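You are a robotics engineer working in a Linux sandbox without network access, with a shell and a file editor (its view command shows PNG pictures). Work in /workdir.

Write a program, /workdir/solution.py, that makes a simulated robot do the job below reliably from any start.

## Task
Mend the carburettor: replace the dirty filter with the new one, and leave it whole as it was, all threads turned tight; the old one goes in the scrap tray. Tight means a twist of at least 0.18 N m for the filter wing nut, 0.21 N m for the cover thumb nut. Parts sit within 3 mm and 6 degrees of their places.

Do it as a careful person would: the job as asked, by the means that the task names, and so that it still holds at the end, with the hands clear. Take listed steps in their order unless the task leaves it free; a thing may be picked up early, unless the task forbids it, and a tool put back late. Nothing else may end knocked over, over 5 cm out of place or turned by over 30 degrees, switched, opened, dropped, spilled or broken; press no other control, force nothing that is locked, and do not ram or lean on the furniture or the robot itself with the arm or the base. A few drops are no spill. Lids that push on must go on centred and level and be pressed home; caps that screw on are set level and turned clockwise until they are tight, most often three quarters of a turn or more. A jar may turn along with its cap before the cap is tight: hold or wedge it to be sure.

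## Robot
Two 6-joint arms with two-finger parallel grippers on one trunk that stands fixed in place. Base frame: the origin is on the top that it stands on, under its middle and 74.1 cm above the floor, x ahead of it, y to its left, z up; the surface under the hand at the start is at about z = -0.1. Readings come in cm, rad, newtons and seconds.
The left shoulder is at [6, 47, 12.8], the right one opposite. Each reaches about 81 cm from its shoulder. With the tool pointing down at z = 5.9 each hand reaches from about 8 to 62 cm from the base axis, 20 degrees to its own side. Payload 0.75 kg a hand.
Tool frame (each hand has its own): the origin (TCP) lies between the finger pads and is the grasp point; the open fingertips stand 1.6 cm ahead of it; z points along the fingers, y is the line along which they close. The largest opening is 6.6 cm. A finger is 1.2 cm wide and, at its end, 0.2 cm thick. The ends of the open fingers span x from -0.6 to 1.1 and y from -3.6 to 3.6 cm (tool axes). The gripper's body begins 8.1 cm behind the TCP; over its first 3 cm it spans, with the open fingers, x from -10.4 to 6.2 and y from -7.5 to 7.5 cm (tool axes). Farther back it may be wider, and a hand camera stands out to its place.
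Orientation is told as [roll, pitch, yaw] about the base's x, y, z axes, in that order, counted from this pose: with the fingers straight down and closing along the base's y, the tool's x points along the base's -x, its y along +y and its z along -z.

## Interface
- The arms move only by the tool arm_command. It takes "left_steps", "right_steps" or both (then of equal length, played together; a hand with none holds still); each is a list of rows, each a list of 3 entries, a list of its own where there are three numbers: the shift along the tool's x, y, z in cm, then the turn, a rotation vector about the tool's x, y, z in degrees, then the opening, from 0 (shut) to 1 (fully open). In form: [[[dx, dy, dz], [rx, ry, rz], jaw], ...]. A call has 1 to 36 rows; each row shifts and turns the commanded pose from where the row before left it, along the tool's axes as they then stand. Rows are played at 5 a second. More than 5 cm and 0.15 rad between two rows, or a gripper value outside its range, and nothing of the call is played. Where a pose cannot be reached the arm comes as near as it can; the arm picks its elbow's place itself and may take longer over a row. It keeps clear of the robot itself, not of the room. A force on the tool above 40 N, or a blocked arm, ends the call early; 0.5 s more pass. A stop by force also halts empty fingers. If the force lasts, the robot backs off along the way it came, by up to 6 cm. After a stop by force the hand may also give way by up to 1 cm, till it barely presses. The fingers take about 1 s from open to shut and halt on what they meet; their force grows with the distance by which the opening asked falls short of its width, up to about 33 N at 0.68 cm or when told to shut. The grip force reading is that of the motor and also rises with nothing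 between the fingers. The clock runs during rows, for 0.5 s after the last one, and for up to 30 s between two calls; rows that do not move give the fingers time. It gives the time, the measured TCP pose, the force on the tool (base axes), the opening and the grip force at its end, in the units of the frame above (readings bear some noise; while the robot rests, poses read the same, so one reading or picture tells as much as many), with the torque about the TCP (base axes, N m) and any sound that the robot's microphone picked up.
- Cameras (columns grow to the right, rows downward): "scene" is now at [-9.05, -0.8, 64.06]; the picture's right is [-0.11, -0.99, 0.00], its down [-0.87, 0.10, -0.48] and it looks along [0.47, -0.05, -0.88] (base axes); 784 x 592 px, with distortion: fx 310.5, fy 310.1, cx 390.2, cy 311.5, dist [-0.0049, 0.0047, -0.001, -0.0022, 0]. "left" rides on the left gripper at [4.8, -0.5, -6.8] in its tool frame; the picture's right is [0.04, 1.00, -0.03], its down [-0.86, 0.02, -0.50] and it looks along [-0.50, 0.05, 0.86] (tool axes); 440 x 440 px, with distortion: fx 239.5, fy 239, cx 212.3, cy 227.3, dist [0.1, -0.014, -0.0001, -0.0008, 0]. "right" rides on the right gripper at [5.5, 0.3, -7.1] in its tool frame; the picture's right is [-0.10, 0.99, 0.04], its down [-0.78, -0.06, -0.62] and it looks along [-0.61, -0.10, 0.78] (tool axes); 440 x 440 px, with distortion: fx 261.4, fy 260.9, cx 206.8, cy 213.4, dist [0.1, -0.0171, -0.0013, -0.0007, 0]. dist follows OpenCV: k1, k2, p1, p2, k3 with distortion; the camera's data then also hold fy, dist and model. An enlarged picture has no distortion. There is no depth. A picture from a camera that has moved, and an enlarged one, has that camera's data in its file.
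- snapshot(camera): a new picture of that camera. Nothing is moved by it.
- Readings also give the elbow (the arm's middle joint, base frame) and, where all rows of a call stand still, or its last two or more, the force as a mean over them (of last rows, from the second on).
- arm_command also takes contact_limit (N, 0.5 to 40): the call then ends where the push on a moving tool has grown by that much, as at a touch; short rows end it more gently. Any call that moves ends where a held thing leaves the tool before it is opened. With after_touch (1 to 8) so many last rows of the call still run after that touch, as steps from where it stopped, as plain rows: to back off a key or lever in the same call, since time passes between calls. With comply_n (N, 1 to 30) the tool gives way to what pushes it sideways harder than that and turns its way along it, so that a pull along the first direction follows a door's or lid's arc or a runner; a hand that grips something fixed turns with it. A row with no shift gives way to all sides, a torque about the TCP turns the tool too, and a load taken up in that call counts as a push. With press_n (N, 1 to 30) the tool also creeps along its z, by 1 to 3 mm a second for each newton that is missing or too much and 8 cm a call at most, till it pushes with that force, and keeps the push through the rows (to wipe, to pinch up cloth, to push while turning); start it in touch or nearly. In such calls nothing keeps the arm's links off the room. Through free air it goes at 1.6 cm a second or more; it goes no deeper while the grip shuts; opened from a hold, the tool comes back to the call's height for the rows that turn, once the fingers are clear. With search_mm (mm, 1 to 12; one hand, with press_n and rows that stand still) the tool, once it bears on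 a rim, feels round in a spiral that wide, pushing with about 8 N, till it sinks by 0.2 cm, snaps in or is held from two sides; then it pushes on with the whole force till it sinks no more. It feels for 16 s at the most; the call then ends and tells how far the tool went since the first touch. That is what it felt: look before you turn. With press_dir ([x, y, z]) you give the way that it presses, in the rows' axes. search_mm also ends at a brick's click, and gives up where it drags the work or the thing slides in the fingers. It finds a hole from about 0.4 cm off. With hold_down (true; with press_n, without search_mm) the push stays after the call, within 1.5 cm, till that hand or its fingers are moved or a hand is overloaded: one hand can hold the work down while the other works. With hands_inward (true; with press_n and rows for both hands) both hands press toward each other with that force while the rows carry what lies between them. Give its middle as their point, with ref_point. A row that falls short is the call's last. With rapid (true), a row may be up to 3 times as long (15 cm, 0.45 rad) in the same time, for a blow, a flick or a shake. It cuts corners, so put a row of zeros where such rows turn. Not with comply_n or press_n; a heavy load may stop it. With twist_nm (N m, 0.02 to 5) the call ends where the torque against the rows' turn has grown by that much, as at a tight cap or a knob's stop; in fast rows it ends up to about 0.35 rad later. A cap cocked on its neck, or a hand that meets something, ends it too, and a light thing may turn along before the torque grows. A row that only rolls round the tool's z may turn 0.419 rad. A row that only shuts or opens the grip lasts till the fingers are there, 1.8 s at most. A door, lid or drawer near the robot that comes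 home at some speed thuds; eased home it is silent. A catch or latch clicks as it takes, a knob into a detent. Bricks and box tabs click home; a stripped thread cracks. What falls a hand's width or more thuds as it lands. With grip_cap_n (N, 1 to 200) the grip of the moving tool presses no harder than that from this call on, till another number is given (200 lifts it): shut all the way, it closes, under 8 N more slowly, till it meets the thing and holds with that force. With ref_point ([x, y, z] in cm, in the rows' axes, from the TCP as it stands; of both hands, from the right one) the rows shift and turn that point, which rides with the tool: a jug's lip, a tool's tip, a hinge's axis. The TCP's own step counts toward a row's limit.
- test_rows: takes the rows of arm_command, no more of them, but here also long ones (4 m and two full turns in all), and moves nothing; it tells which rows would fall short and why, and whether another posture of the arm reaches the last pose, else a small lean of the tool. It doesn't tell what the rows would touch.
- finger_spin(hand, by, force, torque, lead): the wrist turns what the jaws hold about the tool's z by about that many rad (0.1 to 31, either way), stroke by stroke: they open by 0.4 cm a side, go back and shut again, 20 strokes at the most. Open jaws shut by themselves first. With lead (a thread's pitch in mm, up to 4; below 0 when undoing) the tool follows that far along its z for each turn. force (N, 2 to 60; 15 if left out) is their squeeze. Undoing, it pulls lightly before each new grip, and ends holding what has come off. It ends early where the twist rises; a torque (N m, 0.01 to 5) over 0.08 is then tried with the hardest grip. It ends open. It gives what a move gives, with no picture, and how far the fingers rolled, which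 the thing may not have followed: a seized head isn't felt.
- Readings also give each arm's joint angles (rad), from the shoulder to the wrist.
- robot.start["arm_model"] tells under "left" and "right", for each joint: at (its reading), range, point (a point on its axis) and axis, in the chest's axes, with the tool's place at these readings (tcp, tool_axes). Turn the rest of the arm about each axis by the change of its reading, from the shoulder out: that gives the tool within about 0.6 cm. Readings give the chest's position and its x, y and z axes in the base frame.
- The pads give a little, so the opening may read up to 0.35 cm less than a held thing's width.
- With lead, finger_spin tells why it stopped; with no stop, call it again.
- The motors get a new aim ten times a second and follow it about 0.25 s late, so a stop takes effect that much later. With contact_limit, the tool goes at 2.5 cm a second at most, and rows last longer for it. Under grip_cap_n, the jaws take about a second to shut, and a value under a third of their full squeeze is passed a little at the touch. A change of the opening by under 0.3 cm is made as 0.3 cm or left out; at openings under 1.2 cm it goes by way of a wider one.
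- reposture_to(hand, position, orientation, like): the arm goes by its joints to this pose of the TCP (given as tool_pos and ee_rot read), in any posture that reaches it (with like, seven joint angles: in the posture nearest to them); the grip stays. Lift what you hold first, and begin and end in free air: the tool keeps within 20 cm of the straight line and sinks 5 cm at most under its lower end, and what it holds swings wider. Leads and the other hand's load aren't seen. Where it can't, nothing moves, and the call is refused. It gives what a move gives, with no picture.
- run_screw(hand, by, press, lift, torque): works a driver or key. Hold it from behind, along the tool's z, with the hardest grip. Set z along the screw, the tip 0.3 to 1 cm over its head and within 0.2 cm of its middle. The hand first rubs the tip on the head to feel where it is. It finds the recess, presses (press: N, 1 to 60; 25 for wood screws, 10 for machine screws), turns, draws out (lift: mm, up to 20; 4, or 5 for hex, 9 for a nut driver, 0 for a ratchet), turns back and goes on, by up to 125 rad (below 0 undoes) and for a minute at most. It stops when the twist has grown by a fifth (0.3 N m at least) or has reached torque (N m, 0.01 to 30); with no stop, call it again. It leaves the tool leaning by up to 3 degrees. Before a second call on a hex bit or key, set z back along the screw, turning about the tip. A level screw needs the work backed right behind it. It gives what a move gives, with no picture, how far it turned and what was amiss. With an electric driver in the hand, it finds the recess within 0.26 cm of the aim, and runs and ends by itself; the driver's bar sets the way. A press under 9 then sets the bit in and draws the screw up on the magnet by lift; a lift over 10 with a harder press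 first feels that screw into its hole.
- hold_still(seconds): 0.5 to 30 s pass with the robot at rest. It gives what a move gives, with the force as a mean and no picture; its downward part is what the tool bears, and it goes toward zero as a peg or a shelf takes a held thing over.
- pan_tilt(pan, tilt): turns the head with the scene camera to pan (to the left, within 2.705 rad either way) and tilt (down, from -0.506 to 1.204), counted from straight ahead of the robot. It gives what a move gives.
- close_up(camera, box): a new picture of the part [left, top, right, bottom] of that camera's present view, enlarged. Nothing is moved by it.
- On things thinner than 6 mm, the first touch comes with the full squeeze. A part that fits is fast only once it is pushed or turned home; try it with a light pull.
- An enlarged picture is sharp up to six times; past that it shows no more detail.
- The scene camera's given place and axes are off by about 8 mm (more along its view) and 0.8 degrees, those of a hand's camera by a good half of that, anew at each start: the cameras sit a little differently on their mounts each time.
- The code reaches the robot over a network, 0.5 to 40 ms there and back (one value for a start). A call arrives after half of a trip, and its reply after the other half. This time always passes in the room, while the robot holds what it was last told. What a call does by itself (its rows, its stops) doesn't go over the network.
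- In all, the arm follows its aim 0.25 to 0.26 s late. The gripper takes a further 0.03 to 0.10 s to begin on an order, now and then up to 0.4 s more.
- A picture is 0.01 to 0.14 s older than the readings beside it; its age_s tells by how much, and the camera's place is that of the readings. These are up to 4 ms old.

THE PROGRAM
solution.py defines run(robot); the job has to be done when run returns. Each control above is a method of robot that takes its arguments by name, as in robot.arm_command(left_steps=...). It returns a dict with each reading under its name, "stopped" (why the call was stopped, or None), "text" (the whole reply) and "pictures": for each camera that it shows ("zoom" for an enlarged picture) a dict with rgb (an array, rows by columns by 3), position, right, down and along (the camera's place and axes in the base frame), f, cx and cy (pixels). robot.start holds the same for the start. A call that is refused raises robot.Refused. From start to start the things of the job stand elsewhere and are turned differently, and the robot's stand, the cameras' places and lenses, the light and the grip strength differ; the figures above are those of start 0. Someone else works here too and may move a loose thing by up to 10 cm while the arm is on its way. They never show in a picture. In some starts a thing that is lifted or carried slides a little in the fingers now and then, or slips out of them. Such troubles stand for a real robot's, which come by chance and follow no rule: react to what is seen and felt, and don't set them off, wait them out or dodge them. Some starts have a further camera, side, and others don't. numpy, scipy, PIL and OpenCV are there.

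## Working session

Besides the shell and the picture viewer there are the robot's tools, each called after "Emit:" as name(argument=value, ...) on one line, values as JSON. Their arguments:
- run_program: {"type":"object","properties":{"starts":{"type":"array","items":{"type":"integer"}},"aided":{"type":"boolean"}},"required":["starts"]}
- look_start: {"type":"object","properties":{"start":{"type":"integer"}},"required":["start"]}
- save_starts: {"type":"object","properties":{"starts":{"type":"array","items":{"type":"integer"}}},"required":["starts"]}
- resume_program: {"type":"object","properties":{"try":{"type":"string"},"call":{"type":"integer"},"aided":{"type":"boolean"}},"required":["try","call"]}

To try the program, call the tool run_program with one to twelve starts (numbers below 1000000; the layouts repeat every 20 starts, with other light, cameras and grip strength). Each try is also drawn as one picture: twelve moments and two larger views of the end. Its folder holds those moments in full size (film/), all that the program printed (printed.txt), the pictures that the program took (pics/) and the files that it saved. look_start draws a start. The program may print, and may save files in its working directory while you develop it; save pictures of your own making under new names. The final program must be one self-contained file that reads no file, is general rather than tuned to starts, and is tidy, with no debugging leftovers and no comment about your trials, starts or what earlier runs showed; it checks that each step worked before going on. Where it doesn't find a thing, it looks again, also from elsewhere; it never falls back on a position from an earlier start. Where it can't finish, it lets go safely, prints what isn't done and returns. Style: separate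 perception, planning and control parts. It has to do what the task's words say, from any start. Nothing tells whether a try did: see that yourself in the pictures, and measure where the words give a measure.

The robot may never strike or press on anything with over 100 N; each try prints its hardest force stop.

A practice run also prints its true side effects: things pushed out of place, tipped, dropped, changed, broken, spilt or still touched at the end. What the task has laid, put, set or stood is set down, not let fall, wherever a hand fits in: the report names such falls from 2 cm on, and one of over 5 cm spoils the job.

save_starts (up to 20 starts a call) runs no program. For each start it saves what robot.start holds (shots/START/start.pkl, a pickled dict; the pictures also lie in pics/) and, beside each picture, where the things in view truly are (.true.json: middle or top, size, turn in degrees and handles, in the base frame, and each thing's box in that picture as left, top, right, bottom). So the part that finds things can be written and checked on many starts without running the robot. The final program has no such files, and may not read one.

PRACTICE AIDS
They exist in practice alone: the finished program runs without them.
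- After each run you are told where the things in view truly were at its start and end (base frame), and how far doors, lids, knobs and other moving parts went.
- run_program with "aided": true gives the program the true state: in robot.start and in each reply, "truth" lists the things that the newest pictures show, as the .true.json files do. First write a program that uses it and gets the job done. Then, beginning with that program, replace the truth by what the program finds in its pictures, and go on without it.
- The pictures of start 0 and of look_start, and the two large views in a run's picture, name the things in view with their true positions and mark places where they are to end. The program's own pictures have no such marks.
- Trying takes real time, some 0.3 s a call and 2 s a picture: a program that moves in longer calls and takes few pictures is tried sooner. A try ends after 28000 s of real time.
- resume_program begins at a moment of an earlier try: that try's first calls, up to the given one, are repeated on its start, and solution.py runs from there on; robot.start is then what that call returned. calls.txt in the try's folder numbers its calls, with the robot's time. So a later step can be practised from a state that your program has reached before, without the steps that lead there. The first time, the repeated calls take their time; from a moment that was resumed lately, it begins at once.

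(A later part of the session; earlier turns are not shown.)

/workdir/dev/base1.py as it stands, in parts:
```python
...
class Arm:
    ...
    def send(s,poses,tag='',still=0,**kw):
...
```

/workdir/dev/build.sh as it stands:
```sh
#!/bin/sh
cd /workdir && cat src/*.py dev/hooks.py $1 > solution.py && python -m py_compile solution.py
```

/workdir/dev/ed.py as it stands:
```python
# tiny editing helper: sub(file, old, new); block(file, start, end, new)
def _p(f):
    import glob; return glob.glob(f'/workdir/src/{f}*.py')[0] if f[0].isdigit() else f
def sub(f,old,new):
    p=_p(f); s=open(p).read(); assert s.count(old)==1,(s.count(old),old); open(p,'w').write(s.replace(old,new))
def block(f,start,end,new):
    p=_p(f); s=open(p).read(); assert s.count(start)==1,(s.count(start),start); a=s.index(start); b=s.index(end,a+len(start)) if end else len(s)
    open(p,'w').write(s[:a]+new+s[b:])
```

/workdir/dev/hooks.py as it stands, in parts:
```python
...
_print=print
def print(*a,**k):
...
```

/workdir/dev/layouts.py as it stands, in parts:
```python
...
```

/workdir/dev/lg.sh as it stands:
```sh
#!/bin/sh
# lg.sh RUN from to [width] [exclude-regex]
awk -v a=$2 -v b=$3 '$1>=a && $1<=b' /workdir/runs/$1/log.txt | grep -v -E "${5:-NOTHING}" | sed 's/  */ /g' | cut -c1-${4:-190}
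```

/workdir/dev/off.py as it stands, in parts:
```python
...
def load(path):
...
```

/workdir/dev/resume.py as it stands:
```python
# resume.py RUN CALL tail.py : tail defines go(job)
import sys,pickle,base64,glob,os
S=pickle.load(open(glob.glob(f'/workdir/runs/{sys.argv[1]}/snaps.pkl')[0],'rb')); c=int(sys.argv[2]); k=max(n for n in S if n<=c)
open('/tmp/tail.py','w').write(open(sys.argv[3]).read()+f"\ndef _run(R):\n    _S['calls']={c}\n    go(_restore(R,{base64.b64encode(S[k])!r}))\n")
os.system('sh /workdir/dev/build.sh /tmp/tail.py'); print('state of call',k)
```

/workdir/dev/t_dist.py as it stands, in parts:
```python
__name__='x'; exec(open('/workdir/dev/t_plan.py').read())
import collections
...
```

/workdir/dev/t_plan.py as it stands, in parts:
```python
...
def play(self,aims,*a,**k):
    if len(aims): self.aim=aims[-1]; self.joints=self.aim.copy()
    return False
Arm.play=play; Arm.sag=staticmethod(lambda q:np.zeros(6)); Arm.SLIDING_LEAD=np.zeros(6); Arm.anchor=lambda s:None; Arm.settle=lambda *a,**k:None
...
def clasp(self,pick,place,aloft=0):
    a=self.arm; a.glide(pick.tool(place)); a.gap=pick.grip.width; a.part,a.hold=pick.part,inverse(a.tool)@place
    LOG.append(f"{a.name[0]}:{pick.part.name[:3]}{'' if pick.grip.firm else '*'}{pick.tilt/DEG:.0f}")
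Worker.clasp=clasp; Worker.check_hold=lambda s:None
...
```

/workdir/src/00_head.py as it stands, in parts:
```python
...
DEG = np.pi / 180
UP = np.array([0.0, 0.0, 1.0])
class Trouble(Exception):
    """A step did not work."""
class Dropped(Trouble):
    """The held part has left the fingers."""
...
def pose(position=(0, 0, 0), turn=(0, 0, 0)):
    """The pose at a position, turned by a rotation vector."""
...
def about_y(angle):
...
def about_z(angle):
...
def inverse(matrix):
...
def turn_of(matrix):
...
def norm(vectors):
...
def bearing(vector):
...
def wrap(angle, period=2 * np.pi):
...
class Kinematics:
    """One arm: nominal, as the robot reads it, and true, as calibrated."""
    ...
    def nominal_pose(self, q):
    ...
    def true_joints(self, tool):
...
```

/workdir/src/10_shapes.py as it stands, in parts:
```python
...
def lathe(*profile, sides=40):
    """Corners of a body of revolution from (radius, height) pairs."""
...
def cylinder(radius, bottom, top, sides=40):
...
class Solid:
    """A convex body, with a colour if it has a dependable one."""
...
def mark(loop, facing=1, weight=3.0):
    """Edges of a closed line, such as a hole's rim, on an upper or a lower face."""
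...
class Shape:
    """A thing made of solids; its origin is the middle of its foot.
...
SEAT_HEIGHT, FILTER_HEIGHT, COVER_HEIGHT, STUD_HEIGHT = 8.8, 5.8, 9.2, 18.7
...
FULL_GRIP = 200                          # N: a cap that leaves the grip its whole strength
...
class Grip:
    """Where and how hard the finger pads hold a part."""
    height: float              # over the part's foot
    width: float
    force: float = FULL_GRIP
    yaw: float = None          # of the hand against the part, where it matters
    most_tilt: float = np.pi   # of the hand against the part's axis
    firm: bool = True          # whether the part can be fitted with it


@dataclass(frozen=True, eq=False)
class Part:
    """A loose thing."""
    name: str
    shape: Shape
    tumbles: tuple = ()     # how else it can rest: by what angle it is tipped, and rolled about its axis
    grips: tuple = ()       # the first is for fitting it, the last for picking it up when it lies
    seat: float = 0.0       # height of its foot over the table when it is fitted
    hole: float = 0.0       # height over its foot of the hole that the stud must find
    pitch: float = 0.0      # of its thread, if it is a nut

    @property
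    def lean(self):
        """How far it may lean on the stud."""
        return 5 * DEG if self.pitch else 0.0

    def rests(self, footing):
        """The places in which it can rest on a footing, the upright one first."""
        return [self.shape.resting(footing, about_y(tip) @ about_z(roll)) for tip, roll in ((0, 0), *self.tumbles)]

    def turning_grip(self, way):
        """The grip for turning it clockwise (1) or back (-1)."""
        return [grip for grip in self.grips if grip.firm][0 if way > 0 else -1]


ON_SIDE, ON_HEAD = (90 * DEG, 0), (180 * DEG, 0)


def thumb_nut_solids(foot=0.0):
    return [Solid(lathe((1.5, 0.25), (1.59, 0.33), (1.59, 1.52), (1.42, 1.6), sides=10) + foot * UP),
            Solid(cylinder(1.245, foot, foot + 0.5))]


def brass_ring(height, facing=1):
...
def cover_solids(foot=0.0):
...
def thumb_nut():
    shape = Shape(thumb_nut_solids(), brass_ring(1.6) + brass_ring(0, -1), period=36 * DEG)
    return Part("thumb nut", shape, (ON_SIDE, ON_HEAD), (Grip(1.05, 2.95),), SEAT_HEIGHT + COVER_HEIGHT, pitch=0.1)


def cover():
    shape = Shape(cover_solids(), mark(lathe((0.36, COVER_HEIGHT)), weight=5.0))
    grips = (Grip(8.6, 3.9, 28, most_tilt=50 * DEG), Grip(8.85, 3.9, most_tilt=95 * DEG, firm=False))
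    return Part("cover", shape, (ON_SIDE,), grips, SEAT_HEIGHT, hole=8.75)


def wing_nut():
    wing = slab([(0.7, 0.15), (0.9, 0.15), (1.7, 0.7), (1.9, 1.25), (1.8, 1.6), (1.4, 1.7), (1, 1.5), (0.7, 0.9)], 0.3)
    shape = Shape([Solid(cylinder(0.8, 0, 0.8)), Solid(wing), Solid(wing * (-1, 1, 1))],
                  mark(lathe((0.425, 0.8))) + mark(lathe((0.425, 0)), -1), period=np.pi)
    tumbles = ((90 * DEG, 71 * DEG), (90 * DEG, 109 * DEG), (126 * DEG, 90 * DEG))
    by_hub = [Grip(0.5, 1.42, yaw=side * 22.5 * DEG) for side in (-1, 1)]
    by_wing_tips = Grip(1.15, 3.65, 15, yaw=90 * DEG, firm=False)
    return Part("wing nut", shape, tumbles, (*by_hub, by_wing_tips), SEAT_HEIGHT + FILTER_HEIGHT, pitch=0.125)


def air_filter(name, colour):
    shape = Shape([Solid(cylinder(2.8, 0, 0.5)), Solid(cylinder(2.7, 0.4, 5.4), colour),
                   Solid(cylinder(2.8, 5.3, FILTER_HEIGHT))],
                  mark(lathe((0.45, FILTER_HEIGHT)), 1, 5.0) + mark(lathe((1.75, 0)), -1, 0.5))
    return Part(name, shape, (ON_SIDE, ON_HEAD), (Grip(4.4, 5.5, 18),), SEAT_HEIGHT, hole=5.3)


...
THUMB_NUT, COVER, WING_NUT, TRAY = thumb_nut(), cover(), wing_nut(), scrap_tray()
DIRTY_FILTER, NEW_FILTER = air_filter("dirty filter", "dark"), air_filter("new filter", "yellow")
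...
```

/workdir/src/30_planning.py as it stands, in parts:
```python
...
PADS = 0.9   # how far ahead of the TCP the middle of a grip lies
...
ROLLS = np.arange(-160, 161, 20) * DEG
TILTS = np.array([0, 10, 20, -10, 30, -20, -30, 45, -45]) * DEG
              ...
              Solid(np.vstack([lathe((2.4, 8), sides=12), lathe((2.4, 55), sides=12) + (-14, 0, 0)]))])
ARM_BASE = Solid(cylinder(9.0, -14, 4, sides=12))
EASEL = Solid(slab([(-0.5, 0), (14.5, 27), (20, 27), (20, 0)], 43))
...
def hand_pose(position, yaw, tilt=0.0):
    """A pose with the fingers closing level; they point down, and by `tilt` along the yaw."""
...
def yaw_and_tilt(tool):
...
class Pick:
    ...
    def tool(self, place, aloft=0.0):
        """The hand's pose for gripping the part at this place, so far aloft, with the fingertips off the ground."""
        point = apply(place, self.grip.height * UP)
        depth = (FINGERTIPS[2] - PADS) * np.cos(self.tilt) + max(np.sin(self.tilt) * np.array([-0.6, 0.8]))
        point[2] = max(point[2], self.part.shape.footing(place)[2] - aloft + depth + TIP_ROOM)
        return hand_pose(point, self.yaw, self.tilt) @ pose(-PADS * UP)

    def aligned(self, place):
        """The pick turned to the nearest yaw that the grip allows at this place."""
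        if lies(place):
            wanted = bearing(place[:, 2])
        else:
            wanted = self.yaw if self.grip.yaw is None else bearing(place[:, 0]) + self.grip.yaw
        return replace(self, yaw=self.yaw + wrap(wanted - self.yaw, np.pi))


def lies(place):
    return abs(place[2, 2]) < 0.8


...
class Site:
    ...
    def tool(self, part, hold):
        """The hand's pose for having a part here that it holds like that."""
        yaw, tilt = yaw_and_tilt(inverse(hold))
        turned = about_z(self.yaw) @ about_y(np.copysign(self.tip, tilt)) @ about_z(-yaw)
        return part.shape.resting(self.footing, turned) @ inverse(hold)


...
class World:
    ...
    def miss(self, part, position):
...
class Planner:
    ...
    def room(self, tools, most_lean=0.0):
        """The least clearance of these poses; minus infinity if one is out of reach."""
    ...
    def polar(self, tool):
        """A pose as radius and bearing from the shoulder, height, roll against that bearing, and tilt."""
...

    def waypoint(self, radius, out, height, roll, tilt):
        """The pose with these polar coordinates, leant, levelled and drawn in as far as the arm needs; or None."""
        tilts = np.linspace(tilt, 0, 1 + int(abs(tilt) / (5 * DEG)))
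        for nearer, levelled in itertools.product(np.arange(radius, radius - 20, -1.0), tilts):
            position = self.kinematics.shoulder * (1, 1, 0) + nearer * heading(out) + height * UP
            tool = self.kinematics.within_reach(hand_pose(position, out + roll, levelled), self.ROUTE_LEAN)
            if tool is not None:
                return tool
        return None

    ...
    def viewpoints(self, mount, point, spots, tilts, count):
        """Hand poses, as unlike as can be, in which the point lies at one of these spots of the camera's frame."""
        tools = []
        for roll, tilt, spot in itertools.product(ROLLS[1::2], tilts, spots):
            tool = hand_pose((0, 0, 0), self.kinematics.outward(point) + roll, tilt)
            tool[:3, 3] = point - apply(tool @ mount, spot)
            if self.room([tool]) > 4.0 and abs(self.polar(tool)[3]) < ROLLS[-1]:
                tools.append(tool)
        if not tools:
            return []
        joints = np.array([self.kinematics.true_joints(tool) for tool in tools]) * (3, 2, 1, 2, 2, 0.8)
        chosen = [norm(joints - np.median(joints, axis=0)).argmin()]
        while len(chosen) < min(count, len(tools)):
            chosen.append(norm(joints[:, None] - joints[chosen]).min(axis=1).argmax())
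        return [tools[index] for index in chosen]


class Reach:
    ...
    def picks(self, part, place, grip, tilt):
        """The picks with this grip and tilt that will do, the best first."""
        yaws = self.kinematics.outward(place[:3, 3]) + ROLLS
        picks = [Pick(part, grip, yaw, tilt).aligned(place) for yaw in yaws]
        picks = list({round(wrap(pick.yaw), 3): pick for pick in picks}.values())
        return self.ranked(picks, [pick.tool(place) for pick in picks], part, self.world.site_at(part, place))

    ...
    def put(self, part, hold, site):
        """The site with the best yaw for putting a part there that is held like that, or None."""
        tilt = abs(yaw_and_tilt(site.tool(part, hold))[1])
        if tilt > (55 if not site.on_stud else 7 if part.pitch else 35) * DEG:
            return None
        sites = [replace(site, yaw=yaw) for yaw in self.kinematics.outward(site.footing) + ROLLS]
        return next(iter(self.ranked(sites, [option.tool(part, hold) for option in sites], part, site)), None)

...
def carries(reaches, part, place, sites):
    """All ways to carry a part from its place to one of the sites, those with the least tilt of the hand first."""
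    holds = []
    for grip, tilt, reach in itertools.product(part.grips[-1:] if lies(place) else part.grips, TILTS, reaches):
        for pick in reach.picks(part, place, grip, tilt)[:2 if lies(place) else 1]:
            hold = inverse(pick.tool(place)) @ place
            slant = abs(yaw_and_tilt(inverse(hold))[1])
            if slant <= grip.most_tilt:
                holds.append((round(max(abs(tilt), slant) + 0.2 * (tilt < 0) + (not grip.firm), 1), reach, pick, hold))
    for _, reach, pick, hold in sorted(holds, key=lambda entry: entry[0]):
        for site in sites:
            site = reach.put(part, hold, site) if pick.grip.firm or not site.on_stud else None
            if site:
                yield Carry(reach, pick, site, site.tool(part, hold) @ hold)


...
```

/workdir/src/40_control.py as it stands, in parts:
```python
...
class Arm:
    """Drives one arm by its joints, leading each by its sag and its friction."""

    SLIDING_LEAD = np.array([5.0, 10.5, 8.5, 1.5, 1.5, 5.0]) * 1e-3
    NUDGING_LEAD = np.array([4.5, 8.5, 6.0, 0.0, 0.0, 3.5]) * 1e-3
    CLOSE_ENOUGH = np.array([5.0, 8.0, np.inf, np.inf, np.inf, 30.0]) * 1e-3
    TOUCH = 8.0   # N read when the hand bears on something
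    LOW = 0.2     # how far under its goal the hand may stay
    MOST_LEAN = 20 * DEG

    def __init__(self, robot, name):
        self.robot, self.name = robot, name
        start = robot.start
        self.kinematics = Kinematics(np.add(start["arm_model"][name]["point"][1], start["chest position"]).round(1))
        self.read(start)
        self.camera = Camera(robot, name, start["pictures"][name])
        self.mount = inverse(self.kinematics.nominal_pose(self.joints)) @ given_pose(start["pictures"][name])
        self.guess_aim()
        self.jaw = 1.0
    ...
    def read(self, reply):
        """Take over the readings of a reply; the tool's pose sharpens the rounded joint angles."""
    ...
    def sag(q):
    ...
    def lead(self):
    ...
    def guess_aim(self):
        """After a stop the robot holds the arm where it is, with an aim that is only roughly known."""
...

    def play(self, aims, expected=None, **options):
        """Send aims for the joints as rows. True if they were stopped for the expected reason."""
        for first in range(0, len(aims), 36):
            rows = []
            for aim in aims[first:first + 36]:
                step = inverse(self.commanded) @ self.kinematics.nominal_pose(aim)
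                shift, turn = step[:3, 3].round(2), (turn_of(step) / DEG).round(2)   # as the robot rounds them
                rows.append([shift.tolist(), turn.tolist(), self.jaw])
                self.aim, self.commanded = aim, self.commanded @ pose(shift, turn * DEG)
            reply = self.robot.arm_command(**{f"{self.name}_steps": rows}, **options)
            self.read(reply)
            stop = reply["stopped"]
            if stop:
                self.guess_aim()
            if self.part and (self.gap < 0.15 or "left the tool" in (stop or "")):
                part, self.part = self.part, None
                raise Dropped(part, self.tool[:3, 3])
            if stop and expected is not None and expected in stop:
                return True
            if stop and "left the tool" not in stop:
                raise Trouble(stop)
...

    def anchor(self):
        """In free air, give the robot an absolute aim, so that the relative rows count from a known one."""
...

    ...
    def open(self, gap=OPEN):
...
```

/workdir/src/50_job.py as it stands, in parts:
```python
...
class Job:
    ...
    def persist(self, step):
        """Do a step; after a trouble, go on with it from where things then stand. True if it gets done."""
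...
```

```bash
cd /workdir && cat > /tmp/e.py <<'E'
exec(open('/workdir/dev/ed.py').read())
block('10','    height: float              # over the part','@dataclass(frozen=True, eq=False)','''    height: float                # over the part's foot
    width: float
    force: float = FULL_GRIP
    slants: tuple = (0, np.pi)   # the least and the greatest angle between the hand and the part's axis
    yaw: float = None            # of the hand against a standing part, where it matters
    aside: float = 0.0           # from the part's axis, for a pinch on its wall
    endwise: bool = False        # whether the fingers close along the part's axis
    firm: bool = True            # whether the part can be fitted with it


''')
sub('10',"    grips: tuple = ()       # the first is for fitting it, the last for picking it up when it lies","    grips: tuple = ()       # the first is for fitting it")
sub('10','''ON_SIDE, ON_HEAD = (90 * DEG, 0), (180 * DEG, 0)

''','''ON_SIDE, ON_HEAD = (90 * DEG, 0), (180 * DEG, 0)
FROM_ABOVE, FROM_BESIDE, FROM_BELOW = (0, 40 * DEG), (50 * DEG, 130 * DEG), (125 * DEG, np.pi)


def by_ends(length, force=FULL_GRIP):
    return Grip(length / 2, length - 0.1, force, FROM_BESIDE, endwise=True, firm=False)

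''')
sub('10','''    return Part("thumb nut", shape, (ON_SIDE, ON_HEAD), (Grip(1.05, 2.95),), SEAT_HEIGHT + COVER_HEIGHT, pitch=0.1)''','''    grips = (Grip(1.05, 2.95), by_ends(1.6))
    return Part("thumb nut", shape, (ON_SIDE, ON_HEAD), grips, SEAT_HEIGHT + COVER_HEIGHT, pitch=0.1)''')
block('10','def cover():','def wing_nut():','''def cover():
    shape = Shape(cover_solids(), mark(lathe((0.36, COVER_HEIGHT)), 1, 5.0) + mark(lathe((4.0, 0)), -1, 1.0))
    by_knob = [Grip(8.6, 3.9, 28, FROM_ABOVE), Grip(8.85, 3.9, slants=(0, 95 * DEG), firm=False)]
    by_wall = [Grip(0.8, 0.45, slants=FROM_BELOW, aside=side * 4.15, firm=False) for side in (-1, 1)]
    return Part("cover", shape, (ON_SIDE, ON_HEAD), (*by_knob, *by_wall), SEAT_HEIGHT, hole=8.75)


''')
sub('10',"[Grip(0.5, 1.42, yaw=side * 22.5 * DEG)","[Grip(0.5, 1.42, slants=FROM_ABOVE, yaw=side * 22.5 * DEG)")
sub('10','''    return Part("wing nut", shape, tumbles, (*by_hub, by_wing_tips), SEAT_HEIGHT + FILTER_HEIGHT, pitch=0.125)''','''    grips = (*by_hub, by_wing_tips, by_ends(0.9))
    return Part("wing nut", shape, tumbles, grips, SEAT_HEIGHT + FILTER_HEIGHT, pitch=0.125)''')
sub('10','''    return Part(name, shape, (ON_SIDE, ON_HEAD), (Grip(4.4, 5.5, 18),), SEAT_HEIGHT, hole=5.3)''','''    grips = (Grip(4.4, 5.5, 18), by_ends(FILTER_HEIGHT, 18))
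    return Part(name, shape, (ON_SIDE, ON_HEAD), grips, SEAT_HEIGHT, hole=5.3)''')
sub('30',"ARM_BASE = Solid(cylinder(9.0, -14, 4, sides=12))","ARM_BASE = Solid(cylinder(10.8, -14, 4, sides=12))   # with the distance that the robot itself keeps from it")
sub('30','''            wanted = bearing(place[:, 2])
''','''            wanted = bearing(place[:, 2]) + self.grip.endwise * np.pi / 2
''')
sub('30','''        return replace(self, yaw=self.yaw + wrap(wanted - self.yaw, np.pi))
''','''        return replace(self, yaw=self.yaw + wrap(wanted - self.yaw, np.pi))

    def slant(self, place):
        """The angle between the hand and the axis of the part at this place."""
        return np.arccos(np.clip(-hand_pose((0, 0, 0), self.yaw, self.tilt)[:, 2] @ place[:, 2], -1, 1))
''')
sub('30','''        yaw, tilt = yaw_and_tilt(inverse(hold))
        turned = about_z(self.yaw) @ about_y(np.copysign(self.tip, tilt)) @ about_z(-yaw)
''','''        if abs(hold[1, 2]) > 0.7:   # held by its ends, it can only be laid down
            turned = hand_pose((0, 0, 0), self.yaw) @ hold
        else:
            yaw, tilt = yaw_and_tilt(inverse(hold))
            turned = about_z(self.yaw) @ about_y(np.copysign(self.tip, tilt)) @ about_z(-yaw)
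''')
sub('30','''        picks = list({round(wrap(pick.yaw), 3): pick for pick in picks}.values())
''','''        picks = {round(wrap(pick.yaw), 3): pick for pick in picks}.values()
        picks = [pick for pick in picks if grip.slants[0] <= pick.slant(place) <= grip.slants[1]]
''')
block('30','''    holds = []
''','''        for site in sites:''','''    options = []
    for grip, tilt, reach in itertools.product(part.grips, TILTS, reaches):
        for pick in reach.picks(part, place, grip, tilt)[:2 if lies(place) else 1]:
            awkwardness = max(abs(tilt), pick.slant(place)) + 0.2 * (tilt < 0) + (not grip.firm)
            options.append((round(awkwardness, 1), reach, pick))
    for _, reach, pick in sorted(options, key=lambda option: option[0]):
        hold = inverse(pick.tool(place)) @ place
''')
sub('30','''            if self.room([tool]) > 4.0 and abs(self.polar(tool)[3]) < ROLLS[-1]:
''','''            if self.room([tool]) > 4.0 and not self.overwound(tool):
''')
sub('30','''    def waypoint(self,''','''    def overwound(self, tool):
        """Whether a route would wind the wrist up to its stop on the way to this pose."""
        roll = self.polar(tool)[3]
        return abs(roll) > ROLLS[-1] or abs(self.kinematics.true_joints(tool)[5] + roll) > np.pi

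    def waypoint(self,''')
block('40','''    def play(self, aims''','''    def anchor(self)''','''    def send(self, aims, **options):
        """Send aims for the joints as the rows of one call. Returns why the arm has not followed them, or ""."""
        rows, commanded = [], self.commanded
        for aim in aims:
            step = inverse(commanded) @ self.kinematics.nominal_pose(aim)
            shift, turn = step[:3, 3].round(2), (turn_of(step) / DEG).round(2)   # as the robot rounds them
            rows.append([shift.tolist(), turn.tolist(), self.jaw])
            commanded = commanded @ pose(shift, turn * DEG)
        reply = self.robot.arm_command(**{f"{self.name}_steps": rows}, **options)
        self.aim, self.commanded = aims[-1], commanded
        self.read(reply)
        stop = reply["stopped"] or ("the arm falls short" if np.abs(self.lead[:5]).max() > self.MOST_LEAD else "")
        if stop:
            self.guess_aim()
        return stop

    def play(self, aims, expected=None, **options):
        """Lead the joints through these aims. True if they were stopped for the expected reason."""
        for first in range(0, len(aims), 36):
            stop = self.send(aims[first:first + 36], **options)
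            emptied = "left the tool" in stop
            if self.part and (emptied or self.gap < 0.15):
                part, self.part = self.part, None
                raise Dropped(part, self.tool[:3, 3])
            if stop and expected is not None and expected in stop:
                return True
            if emptied:
                break
            if stop:
                raise Trouble(stop)
        return False

''')
sub('40','''    MOST_LEAN = 20 * DEG
''','''    MOST_LEAN = 20 * DEG
    MOST_LEAD = 0.09   # a joint that stays farther behind its aim is held up
''')
E
python /tmp/e.py && python dev/lint.py && cat > /tmp/lag.py <<'E'
exec(open('/workdir/dev/off.py').read())
L=[]
for f in sorted(glob.glob('/workdir/runs/04[5-9]*/plays.pkl')+glob.glob('/workdir/runs/05*/plays.pkl')):
    P=pickle.load(open(f,'rb'))
    L+=[np.abs(aim-q-Arm.sag(q)) for c,n,aim,q,F,M,gap,known,tool,T,mom in P if gap>.5 and c>4]
L=np.array(L); print(len(L)); print(np.sort(L,axis=0)[-22:]*1e3)
E
python /tmp/lag.py
```

```text
nodoc wing_nut; nodoc run; unused aside 276
1856 lines
27532
[[  14.1    27.83   42.85   17.76   32.38 2002.86]
 [  14.24   28.07   44.47   17.76   32.72 2003.34]
 [  14.27   28.07   44.72   17.83   33.12 2003.52]
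 [  14.52   28.3    44.79   18.1    33.18 2006.86]
 [  14.55   29.11   44.84   18.11   33.28 2008.11]
 [  14.8    29.18   46.76   18.18   34.07 2008.35]
 [  14.94   29.37   46.9    18.27   34.32 2009.6 ]
 [  15.15   29.68   48.47   18.32   34.33 2011.51]
 [  15.16   30.88   51.32   18.37   34.34 2011.81]
 [  15.19   31.11   53.39   18.87   34.41 2014.08]
 [  15.49   31.13   53.84   19.03   34.77 2016.23]
 [  15.7    31.62   54.14   19.46   34.77 2016.73]
 [  15.71   31.83   54.26   19.84   34.91 2017.37]
 [  15.78   32.82   54.77   20.02   35.3  2017.38]
 [  16.02   32.91   54.9    20.37   35.41 2021.32]
 [  16.36   32.98   56.09   20.5    35.41 2022.18]
 [  16.55   34.15   61.1    20.7    35.44 2023.73]
 [  17.41   34.19   68.78   22.07   35.58 2028.29]
 [  17.89   35.06   76.91   22.1    35.6  2029.76]
 [  17.91   36.33   78.29   23.15   46.49 2034.68]
 [  17.98   39.18  116.16   23.34   65.97 2036.15]
 [ 344.43  955.08  904.26  186.98  118.31 2454.04]]
```

```bash
cd /workdir && cat > /tmp/lag.py <<'E'
exec(open('/workdir/dev/off.py').read())
L=[];K=Kinematics(np.zeros(3))
for f in sorted(glob.glob('/workdir/runs/04[5-9]*/plays.pkl')+glob.glob('/workdir/runs/051*/plays.pkl')):
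    P=pickle.load(open(f,'rb')); S={int(l.split()[0]) for l in open(f[:-9]+'log.txt') if 'STOP' in l}
    for c,n,aim,q,F,M,gap,known,tool,T,mom in P:
        if c in S or c<5: continue
        d=inverse(K.nominal_pose(q+Arm.sag(q)))@K.nominal_pose(aim); L.append((round(norm(d[:3,3]),2),round(norm(turn_of(d)),3),f[14:-10],c,M))
print(*sorted(L)[-8:],sep='\n'); print(*sorted(L,key=lambda x:x[1])[-8:],sep='\n')
E
python /tmp/lag.py | sed 's/np.float64//g'
```

```text
((2.2), (0.038), '049_start318', 371, (-0.06))
((2.2), (0.039), '047_start218', 359, (0.03))
((2.24), (0.046), '049_start318', 372, (-0.05))
((2.26), (0.044), '051_start1016', 378, (0.0))
((2.27), (0.04), '047_start215', 410, (0.08))
((2.28), (0.042), '046_start201', 347, (0.08))
((2.3), (0.041), '051_start1023', 385, (-0.08))
((2.34), (0.047), '045_start155', 386, (-0.09))
((1.25), (0.059), '046_start203', 687, (0.05))
((1.26), (0.059), '046_start203', 689, (0.05))
((1.41), (0.061), '046_start203', 698, (-0.03))
((1.51), (0.063), '046_start203', 701, (0.08))
((1.44), (0.064), '046_start203', 699, (-0.04))
((1.48), (0.066), '046_start203', 700, (0.14))
((1.53), (0.066), '046_start203', 702, (0.14))
((1.55), (0.068), '046_start203', 703, (0.12))
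```

```bash
cd /workdir && cat > /tmp/e.py <<'E'
exec(open('/workdir/dev/ed.py').read())
sub('40','''    MOST_LEAD = 0.09   # a joint that stays farther behind its aim is held up
''','')
sub('40','''        stop = reply["stopped"] or ("the arm falls short" if np.abs(self.lead[:5]).max() > self.MOST_LEAD else "")
''','''        behind = inverse(commanded) @ self.kinematics.nominal_pose(self.aim - self.lead)
        short = norm(behind[:3, 3]) > 4.5 or norm(turn_of(behind)) > 8 * DEG
        stop = reply["stopped"] or (f"the {self.name} arm falls short" if short else "")
''')
sub('30','''        return hand_pose(point, self.yaw, self.tilt) @ pose(-PADS * UP)
''','''        return hand_pose(point, self.yaw, self.tilt) @ pose((0, self.grip.aside, -PADS))
''')
sub('/workdir/dev/t_plan.py','''    if len(aims): self.aim=aims[-1]; self.joints=self.aim.copy()
''','''    for q in aims:
        d=inverse(self.kinematics.nominal_pose(self.aim))@self.kinematics.nominal_pose(q)
        if (norm(d[:3,3])>4.5 or norm(turn_of(d))>.14) and np.abs(q-self.aim)[:5].max()>0: raise Trouble(f'LONG ROW {q-self.aim}')
        self.aim=q; self.joints=q.copy()
''')
sub('/workdir/dev/t_plan.py',"""{'' if pick.grip.firm else '*'}""","""{'' if pick.grip.firm else 'E' if pick.grip.endwise else 'W' if pick.grip.aside else '*'}""")
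E
python /tmp/e.py && python dev/lint.py && (timeout 560 python dev/t_dist.py drop 5 400 > /tmp/d5.txt 2>&1 & python dev/t_plan.py | cut -c1-170; wait; cut -c1-160 /tmp/d5.txt | tail -40; tail -1 /tmp/d5.txt)
```

```text
nodoc wing_nut; nodoc run; 1857 lines
0 l:thu0 (-320) l:cov0 l:win0 (-260) r:dir30 l:new0 l:win0 l:cov0 l:thu0 1s
1 l:thu0 (-320) l:cov0 l:win0 (-260) l:dir20 l:new0 l:win0 l:cov0 l:thu0 2s
2 l:thu0 (-320) l:cov0 l:win0 (-244) l:dir20 l:new0 l:win0 l:cov0 l:thu0 1s
3 l:thu0 (-320) l:cov0 l:win0 (-263) l:dir20 l:new0 l:win0 l:cov0 l:thu0 1s
4 l:thu0 (-320) l:cov0 l:win0 (-264) l:dir30 l:new0 l:win0 l:cov0 l:thu0 2s
5 l:thu0 (-320) l:cov0 l:win0 (-258) l:dir30 l:new10 l:win0 l:cov0 l:thu0 2s
6 l:thu0 (-320) l:cov0 l:win0 (-253) l:dir30 l:new10 l:win0 l:cov0 l:thu0 1s
7 l:thu0 (-320) l:cov0 l:win0 (-261) l:dir30 l:new0 l:win0 l:cov0 l:thu0 1s
8 r:thu0 (-320) r:cov10 r:win0 (-200) r:dir10 r:new10 r:win0 r:cov10 r:thu0 1s
9 l:thu0 (-320) l:cov0 l:win0 (-255) l:dir30 l:new10 l:win0 l:cov0 l:thu0 1s
10 l:thu0 (-320) l:cov0 l:win0 (-248) l:dir0 l:new0 l:win0 l:cov0 l:thu0 1s
11 l:thu0 (-320) l:cov0 l:win0 (-261) l:dir30 l:new0 l:win0 l:cov0 l:thu0 1s
12 l:thu0 (-320) l:cov0 l:win0 (-235) r:dir10 l:new0 l:win0 l:cov0 l:thu0 1s
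13 l:thu0 (-320) l:cov0 l:win0 (-250) r:dir20 l:new0 l:win0 l:cov0 l:thu0 1s
14 l:thu0 (-320) l:cov0 l:win0 (-248) l:dir20 l:new0 l:win0 l:cov0 l:thu0 2s
15 l:thu0 (-320) l:cov0 l:win0 (-264) l:dir30 l:new10 l:win0 l:cov0 l:thu0 1s
16 l:thu0 (-320) l:cov0 l:win0 (-260) l:dir30 l:new0 l:win0 l:cov0 l:thu0 1s
17 l:thu0 (-320) l:cov0 l:win0 (-246) r:dir10 r:new10 l:new10 l:win0 l:cov0 l:thu0 2s
18 l:thu0 (-320) l:cov0 l:win0 (-265) l:dir30 l:new0 l:win0 l:cov0 l:thu0 2s
19 l:thu0 (-320) l:cov0 l:win0 (-253) r:dir30 l:new0 l:win0 l:cov0 l:thu0 1s
4 thumb nut 2 [14.01 27.32] axis 24.5 easel -30.3 the thumb nut is out of reach 57s
0 wing nut 1 [27.09 15.52] axis 8.6 easel -12.7 the wing nut is out of reach 0s
2 new filter 2 [30.04  2.75] axis 12.6 easel -9.3 the new filter is out of reach 60s
14 wing nut 3 [8.52 9.08] axis 10.7 easel -24.3 the wing nut is out of reach 64s
1 new filter 2 [30.46  2.84] axis 10.1 easel -12.9 the new filter is out of reach 49s
[(('cover', 0, 'ok'), 5), (('cover', 1, 'ok'), 2), (('cover', 2, 'ok'), 3), (('new filter', 0, 'ok'), 5), (('new filter', 1, 'ok'), 4), (('new filter', 2, 'FAIL
[(('cover', 0, 'ok'), 5), (('cover', 1, 'ok'), 2), (('cover', 2, 'ok'), 3), (('new filter', 0, 'ok'), 5), (('new filter', 1, 'ok'), 4), (('new filter', 2, 'FAIL'), 2), (('thumb nut', 0, 'ok'), 3), (('thumb nut', 1, 'ok'), 4), (('thumb nut', 2, 'FAIL'), 1), (('thumb nut', 2, 'ok'), 1), (('wing nut', 0, 'ok'), 3), (('wing nut', 1, 'FAIL'), 1), (('wing nut', 1, 'ok'), 2), (('wing nut', 3, 'FAIL'), 1), (('wing nut', 3, 'ok'), 1)]
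```

```bash
cd /workdir && cat > /tmp/e.py <<'E'
exec(open('/workdir/dev/ed.py').read())
block('30','''        tilt = abs(yaw_and_tilt(site.tool(part, hold))[1])
''','''        sites = [replace(site, yaw=yaw)''','''        tool, most_tilt = site.tool(part, hold), (55 if not site.on_stud else 7 if part.pitch else 35) * DEG
        if abs(yaw_and_tilt(tool)[1]) > most_tilt or lies(tool @ hold) != lies(about_y(site.tip)):
            return None
''')
E
python /tmp/e.py && python dev/lint.py && (timeout 560 python dev/t_dist.py drop 5 450 > /tmp/d5.txt 2>&1 & timeout 560 python dev/t_dist.py drop 6 450 > /tmp/d6.txt 2>&1; wait; for f in /tmp/d5.txt /tmp/d6.txt; do head -n -1 $f | cut -c1-160; tail -1 $f; done)
```

```text
nodoc wing_nut; nodoc run; 1857 lines
0 wing nut 1 [27.09 15.52] axis 8.6 easel -12.7 the wing nut is out of reach 0s
14 wing nut 3 [8.52 9.08] axis 10.7 easel -24.3 the wing nut is out of reach 35s
14 cover 1 [22.46 23.53] axis 12.1 easel -11.9 the cover is out of reach 0s
17 wing nut 2 [16.54  8.75] axis 8.4 easel -13.0 the wing nut is out of reach 0s
10 wing nut 3 [9.68 7.32] axis 10.9 easel -28.1 the wing nut is out of reach 12s
[(('cover', 0, 'ok'), 16), (('cover', 1, 'FAIL'), 1), (('cover', 1, 'ok'), 14), (('cover', 2, 'ok'), 13), (('new filter', 0, 'ok'), 22), (('new filter', 1, 'ok'), 15), (('new filter', 2, 'ok'), 14), (('thumb nut', 0, 'ok'), 14), (('thumb nut', 1, 'ok'), 15), (('thumb nut', 2, 'ok'), 9), (('wing nut', 0, 'ok'), 15), (('wing nut', 1, 'FAIL'), 1), (('wing nut', 1, 'ok'), 14), (('wing nut', 2, 'FAIL'), 1), (('wing nut', 2, 'ok'), 9), (('wing nut', 3, 'FAIL'), 2), (('wing nut', 3, 'ok'), 5)]
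[(('cover', 0, 'ok'), 12), (('cover', 1, 'ok'), 8), (('cover', 2, 'ok'), 12), (('new filter', 0, 'ok'), 10), (('new filter', 1, 'ok'), 15), (('new filter', 2, 'ok'), 10), (('thumb nut', 0, 'ok'), 11), (('thumb nut', 1, 'ok'), 8), (('thumb nut', 2, 'ok'), 20), (('wing nut', 0, 'ok'), 11), (('wing nut', 1, 'ok'), 7), (('wing nut', 2, 'ok'), 6), (('wing nut', 3, 'ok'), 11)]
```

```bash
cd /workdir && cat > /tmp/t1.py <<'E'
def go(job):
    w=job.world; f=job.fitter; a=f.arm; R=a.robot; Job.TRIES=4
    for k in job.workers: k.arm.read(R.start); k.arm.guess_aim(); k.arm.part=None; k.arm.jaw=1.0
    w.places.pop(COVER,None); w.miss(THUMB_NUT,np.array([20,26,0.])); w.fitted=[NEW_FILTER,WING_NUT,COVER]
    _print(job.persist(partial(job.put_on,THUMB_NUT))); job.persist(job.withdraw)
E
python dev/resume.py 051_start1016 586 /tmp/t1.py
```

```text
state of call 586
```

Emit:
resume_program(try="050_start1016", call=618, aided=true)

```text
start 1016: the program ran to its end; ended at 1390 s after 193 calls; force stops 0; side effects: none; picture: runs/053_start1016/film.png
truly, at the start (base frame, cm): new filter middle [19.6, 5.6, 2.2], turned 162.0 degrees; filter cover middle [29.1, 10.8, 12.7], turned -94.0 degrees; cover thumb nut middle [29.1, 10.8, 18.2], turned 130.0 degrees; scrap tray top [18.4, -19.5, -0.3], turned -100.0 degrees; leaflet middle [54.9, -3.1, 12.6], turned -95.0 degrees; scrap tray middle [18.4, -19.5, 0.9], turned -100.0 degrees
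truly, at the end (base frame, cm): filter cover middle [29.1, 10.7, 12.7], turned -95.0 degrees; cover thumb nut middle [29.1, 10.8, 18.1], turned 80.0 degrees; dirty filter middle [18.5, -19.5, 2.6], turned -96.0 degrees; scrap tray top [18.4, -19.6, -0.3], turned -100.0 degrees; scrap tray middle [18.4, -19.6, 0.9], turned -100.0 degrees
The thumb nut is tight: it bore a twist of 0.41 N m.
True
peak 19 cpu 51
```

```bash
cd /workdir && sh dev/lg.sh 053_start1016 586 665 200 'none|settle'; cat > /tmp/t1.py <<'E'
def go(job):
    w=job.world; f=job.fitter; Job.TRIES=4; job.upset=False; job.busy=None
    _print(job.persist(partial(job.put_on,COVER))); job.persist(job.withdraw)
E
python dev/resume.py 051_start1016 605 /tmp/t1.py
```

```text
 586 0 put_on thumb nut
 587 1003 . anchor (1) | l [-0.03 -0.03 22.55] y-58 t 0.1 F [-0.9 2.9 -1.8] M 0.02 gap 6.55 <T cover [29.1, 10.7, 12.7] y-95 t0> <T thumb [16.1, 39.0, 0.8] y121 t90> <T dirty [18.5, -19.5, 2.6] y-96 t
 589 1010 locate[6.3s] #589 THUMB_NUT 0.56 d [-2.71 12.43 -0.] [16.49 38.43 0.74] yaw 37 lean [-59.45 -30.55] v
 589 1010 confirm thumb nut [16.49 38.43 0.74] yaw 37 lean [-59.45 -30.55] v
 594 1030 locate[5.8s] #594 THUMB_NUT 0.46 d [9. 7.61 -0.01] [28.2 16.06 0.74] yaw -67 lean [25.33 -64.66]
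 594 1030 confirm thumb nut [28.2 16.06 0.74] yaw -67 lean [25.33 -64.66]
 598 1066 locate[4.5s] #598 THUMB_NUT 0.63 d [-2.71 -5.12 -0.01] [16.49 38.43 0.74] yaw 31 lean [-59.46 -30.54] v
 598 1066 fetch thumb nut Site[28.49 10.87 17.16] y0 (left)
 598 1066 take Pick(thumb nut w1.5 y-59 t-30)
 600 1077 locate[0.8s] #600 THUMB_NUT 0.55 d [1.14 1.4 -0.09] [16.15 39.42 0.65] yaw -169 lean [-58.68 -31.31]
 600 1077 take Pick(thumb nut w1.5 y-59 t-30)
 602 1079 locate[1.0s] #602 THUMB_NUT 0.55 d [1.48 0.41 -0.09] [16.15 39.42 0.66] yaw -142 lean [-58.78 -31.21]
 611 1090 . shut (1) | l [-13.09 28.22 1.57] y-59 t -30.6 F [2.7 -3.2 -0.4] M 0.00 gap 1.55
 612 1092 set_down Site[18. 27. -0.84] tip 90 y-39 <T thumb [16.2, 38.8, 3.8] y121 t90>
 622 1105 . lower (8) True | l [-10.6 16.18 1.61] y-39 t -0.1 F [-2.5 4.4 18.4] M -0.18 gap 1.55 foot [-9.99 16.72 1.61] <T thumb [18.6, 27.0, 0.9] y-39 t90>
 625 1109 take Pick(thumb nut w2.95 y50 t45) <T thumb [18.3, 27.2, 0.8] y-40 t90>
 627 1116 locate[1.0s] #627 THUMB_NUT 0.76 d [0.95 0.9 -0.02] [18.14 27.88 0.72] yaw -124 lean [-39.15 -50.85]
 631 1123 . shut (1) | l [-11.04 16.12 1.33] y51 t 44.9 F [0.4 -1.9 0.6] M -0.11 gap 2.86
 632 1125 set_down Site[18. 27. -0.84] y-119 <T thumb [18.3, 26.9, 3.8] y-41 t90>
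 636 1141 locate[0.0s] #636 THUMB_NUT 0.83 d [0.01 0.03 -0.04] [17.84 27. 2.07] yaw 68 lean [0.06 0.26] HOLD [-0.97 0.02 1.58] yaw -10 lean [44.7 -0.12] v <T thumb [18.5, 27.0, 3.0] y83 t0>
 644 1148 . lower (8) True | l [-10.42 16.23 1.13] y-119 t -44.7 F [-2.4 -0.7 13.6] M -0.02 gap 2.86 foot [-10.5 16.04 -0.03] <T thumb [18.6, 26.9, 0.1] y83 t0>
 647 1152 take Pick(thumb nut w2.95 y-79 t0)
 649 1156 locate[0.2s] #649 THUMB_NUT 0.72 d [0.02 0.07 0.06] [18. 26.98 -0.78] yaw 6 lean [0.29 -0.26]
 649 1156 locate[0.2s] #649 THUMB_NUT 0.44 d [0.03 0.04 0.02] [18.01 26.95 0.77] yaw -162 lean [0.54 -0.5] v
 653 1162 . shut (1) | l [-10.44 16.12 0.94] y-79 t -0.2 F [2.1 -3.2 2.2] M -0.04 gap 2.90 <T thumb [18.7, 26.9, 0.1] y83 t0>
 654 1164 start_thread <T thumb [18.8, 26.8, 3.2] y82 t0>
 654 1164 slip_on Site[28.49 10.87 17.16] y102 1.30
 657 1179 locate[0.0s] #657 THUMB_NUT 0.77 d [-0.06 -0.03 0.] [28.48 10.78 19.2] yaw -170 lean [-0.61 0.33] HOLD [0.01 0.01 1.78] yaw 92 lean [-0.46 0.61] v <T thumb [29.0, 10.7, 20.1] y-98 t0>
state of call 602
```

Emit:
resume_program(try="051_start1016", call=605, aided=true)

```text
start 1016: the program ran to its end; ended at 1132 s after 100 calls; force stops 0; side effects: none; picture: runs/054_start1016/film.png
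truly, at the start (base frame, cm): new filter middle [19.6, 5.6, 2.2], turned 162.0 degrees; filter cover middle [29.1, 10.8, 12.7], turned -94.0 degrees; cover thumb nut middle [29.1, 10.8, 18.2], turned 130.0 degrees; scrap tray top [18.4, -19.5, -0.3], turned -100.0 degrees; leaflet middle [54.9, -3.1, 12.6], turned -95.0 degrees; scrap tray middle [18.4, -19.5, 0.9], turned -100.0 degrees
truly, at the end (base frame, cm): new filter middle [29.1, 10.7, 11.0], turned -124.0 degrees; filter cover middle [29.1, 10.8, 12.7], turned -161.0 degrees; cover thumb nut middle [18.6, 27.0, 0.1], turned 37.0 degrees; dirty filter middle [18.3, -19.6, 2.6], turned -97.0 degrees; scrap tray top [18.4, -19.7, -0.3], turned -100.0 degrees; scrap tray middle [18.4, -19.7, 0.9], turned -100.0 degrees
True
peak 14 cpu 14
```

```bash
cd /workdir && sh dev/lg.sh 054_start1016 586 660 200 'none|settle'; sh dev/lg.sh 053_start1016 589 598 160 'settle'; python dev/show.py 053_start1016 5 300 591 592 593 600
```

```text
 605 0 put_on cover
 606 0 locate[0.3s] #606 COVER 0.46 d [16.3 6.66 0.] [47.08 40.51 -0.84] yaw 3 lean [-0.95 0.22] <T new f [29.1, 10.7, 11.0] y-124 t0> <T cover [46.2, 40.4, 3.9] y-66 t180> <T wing [29.1, 10.8, 14.7] 
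 606 0 locate[7.0s] #606 COVER 0.57 d [17.27 4.27 -0.06] [43.44 38.12 3.4] yaw 35 lean [56.66 33.33]
 606 0 locate[0.2s] #606 COVER 0.84 d [14.57 5.36 -0.05] [45.34 39.21 8.3] yaw 177 lean [-0.14 -0.37] v
 606 0 fetch cover Site[28.49 10.87 7.96] y0 (left)
 606 0 take Pick(cover w0.45 y-31 t45)
 608 1008 locate[0.6s] #608 COVER 0.52 d [6.21 5.98 0.06] [46.94 45.16 3.52] yaw 67 lean [-27.9 -62.09] v
 608 1008 locate[0.0s] #608 COVER 0.78 d [0.28 1.25 -0.09] [45.6 40.43 8.27] yaw 180 lean [-0.44 -0.16] v
 608 1008 take Pick(cover w0.45 y11 t45)
 610 1013 locate[0.6s] #610 COVER 0.55 d [3.33 3.99 -0.01] [44.3 44.41 3.45] yaw -77 lean [15.79 -74.2]
 610 1013 locate[0.0s] #610 COVER 0.79 d [-0.07 0.09 -0.03] [45.5 40.5 8.33] yaw 178 lean [-0.57 -0.58] v
 614 1018 . shut (1) | l [16.35 33.75 8.26] y13 t 44.4 F [-3.2 1.2 -0.6] M -0.05 gap 0.29 <T cover [46.1, 40.1, 4.4] y-73 t172>
 615 1021 set_down Site[6. 21. -0.84] tip 90 y10 <T cover [46.0, 40.1, 7.3] y-73 t172>
 625 1034 . lower (8) True | l [-19.65 14.83 4.27] y12 t -45.6 F [3.2 1.8 13.7] M -0.07 gap 0.29 foot [-18.06 10.89 4.54] <T cover [7.0, 20.7, 3.8] y-73 t94>
 628 1038 take Pick(cover w3.9 y10 t45) <T cover [7.3, 20.5, 3.7] y-73 t92>
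 630 1046 locate[0.6s] #630 COVER 0.86 d [10.19 0.93 0.12] [11.48 21.89 3.57] yaw -159 lean [-73.21 -16.79]
 630 1046 take Pick(cover w3.9 y17 t45)
 632 1048 locate[0.6s] #632 COVER 0.86 d [8.99 1.37 0.16] [11.47 21.93 3.62] yaw -153 lean [-73. -16.99]
 632 1048 locate[0.0s] #632 COVER 0.47 d [-0.57 0.05 0.09] [6.51 20.61 8.44] yaw 178 lean [-0.32 0.29] v
 635 1053 . shut (1) | l [-25.52 8.44 4.38] y17 t 45.0 F [0.9 0.3 1.3] M -0.03 gap 3.82 <T cover [7.8, 20.6, 3.6] y-73 t90>
 636 1056 set_down Site[30. 33. -0.84] y-30 <T cover [7.6, 20.4, 6.5] y-73 t89>
 638 1063 locate[0.0s] #638 COVER 0.85 d [-0.12 0.1 -0.08] [29.94 33.09 2.11] yaw 151 lean [0.43 -0.14] HOLD [-6.29 0.04 7.3] yaw -1 lean [43.91 -0.04] v <T cover [30.6, 33.0, 6.9] y-130 t0>
 647 1070 . lower (9) True | l [1.48 22.11 8.97] y-30 t -43.6 F [2.7 -0.7 11.5] M 0.02 gap 3.82 foot [1.62 22.07 -0.01] <T cover [30.7, 32.9, 4.0] y-130 t1>
 650 1074 take Pick(cover w3.9 y-30 t0) <T cover [30.7, 32.9, 3.9] y-130 t0>
 652 1077 locate[0.0s] #652 COVER 0.88 d [-0.04 0.05 0.02] [30.01 33.01 -0.82] yaw 1 lean [0.48 -0.3]
 655 1082 . shut (1) | l [1.53 22.12 8.37] y-30 t -0.6 F [0.6 0.1 1.8] M -0.02 gap 3.82
 656 1084 fit Site[28.49 10.87 7.96] y-58 <T cover [30.8, 32.8, 7.0] y-130 t0>
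 656 1084 slip_on Site[28.49 10.87 7.96] y-58 0.35
 658 1090 locate[0.0s] #658 COVER 0.86 d [-0.01 0.01 -0.1] [28.4 10.79 18.82] yaw -26 lean [0.45 -0.5] HOLD [-0.05 0. 9.35] yaw 148 lean [-0.45 0.08] v <T cover [28.9, 10.7, 23.6] y-161 t0>
 589 1010 locate[1.0s] #589 THUMB_NUT none
 589 1010 locate[6.3s] #589 THUMB_NUT 0.56 d [-2.71 12.43 -0.] [16.49 38.43 0.74] yaw 37 lean [-59.45 -30.55] v
 589 1010 locate[1.0s] #589 THUMB_NUT none
 589 1010 confirm thumb nut [16.49 38.43 0.74] yaw 37 lean [-59.45 -30.55] v
 591 1023 locate[0.4s] #591 THUMB_NUT none
 591 1023 locate[2.8s] #591 THUMB_NUT none
 591 1023 locate[0.5s] #591 THUMB_NUT none
 593 1030 locate[0.8s] #593 THUMB_NUT none
 593 1030 locate[6.0s] #593 THUMB_NUT none
 593 1030 locate[1.0s] #593 THUMB_NUT none
 594 1030 locate[0.8s] #594 THUMB_NUT none
 594 1030 locate[5.8s] #594 THUMB_NUT 0.46 d [9. 7.61 -0.01] [28.2 16.06 0.74] yaw -67 lean [25.33 -64.66]
 594 1030 locate[0.9s] #594 THUMB_NUT none
 594 1030 confirm thumb nut [28.2 16.06 0.74] yaw -67 lean [25.33 -64.66]
 596 1051 locate[1.0s] #596 THUMB_NUT none
 596 1051 locate[7.8s] #596 THUMB_NUT none
 596 1051 locate[1.2s] #596 THUMB_NUT none
 598 1066 locate[0.7s] #598 THUMB_NUT none
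 598 1066 locate[4.5s] #598 THUMB_NUT 0.63 d [-2.71 -5.12 -0.01] [16.49 38.43 0.74] yaw 31 lean [-59.46 -30.54] v
 598 1066 fetch thumb nut Site[28.49 10.87 17.16] y0 (left)
 598 1066 take Pick(thumb nut w1.5 y-59 t-30)Traceback (most recent call last):
  File "/workdir/dev/show.py", line 6, in <module>
    p=picture(r); ok=r['place'] is not None
  File "<string>", line 26, in picture
TypeError: 'NoneType' object is not subscriptable
```

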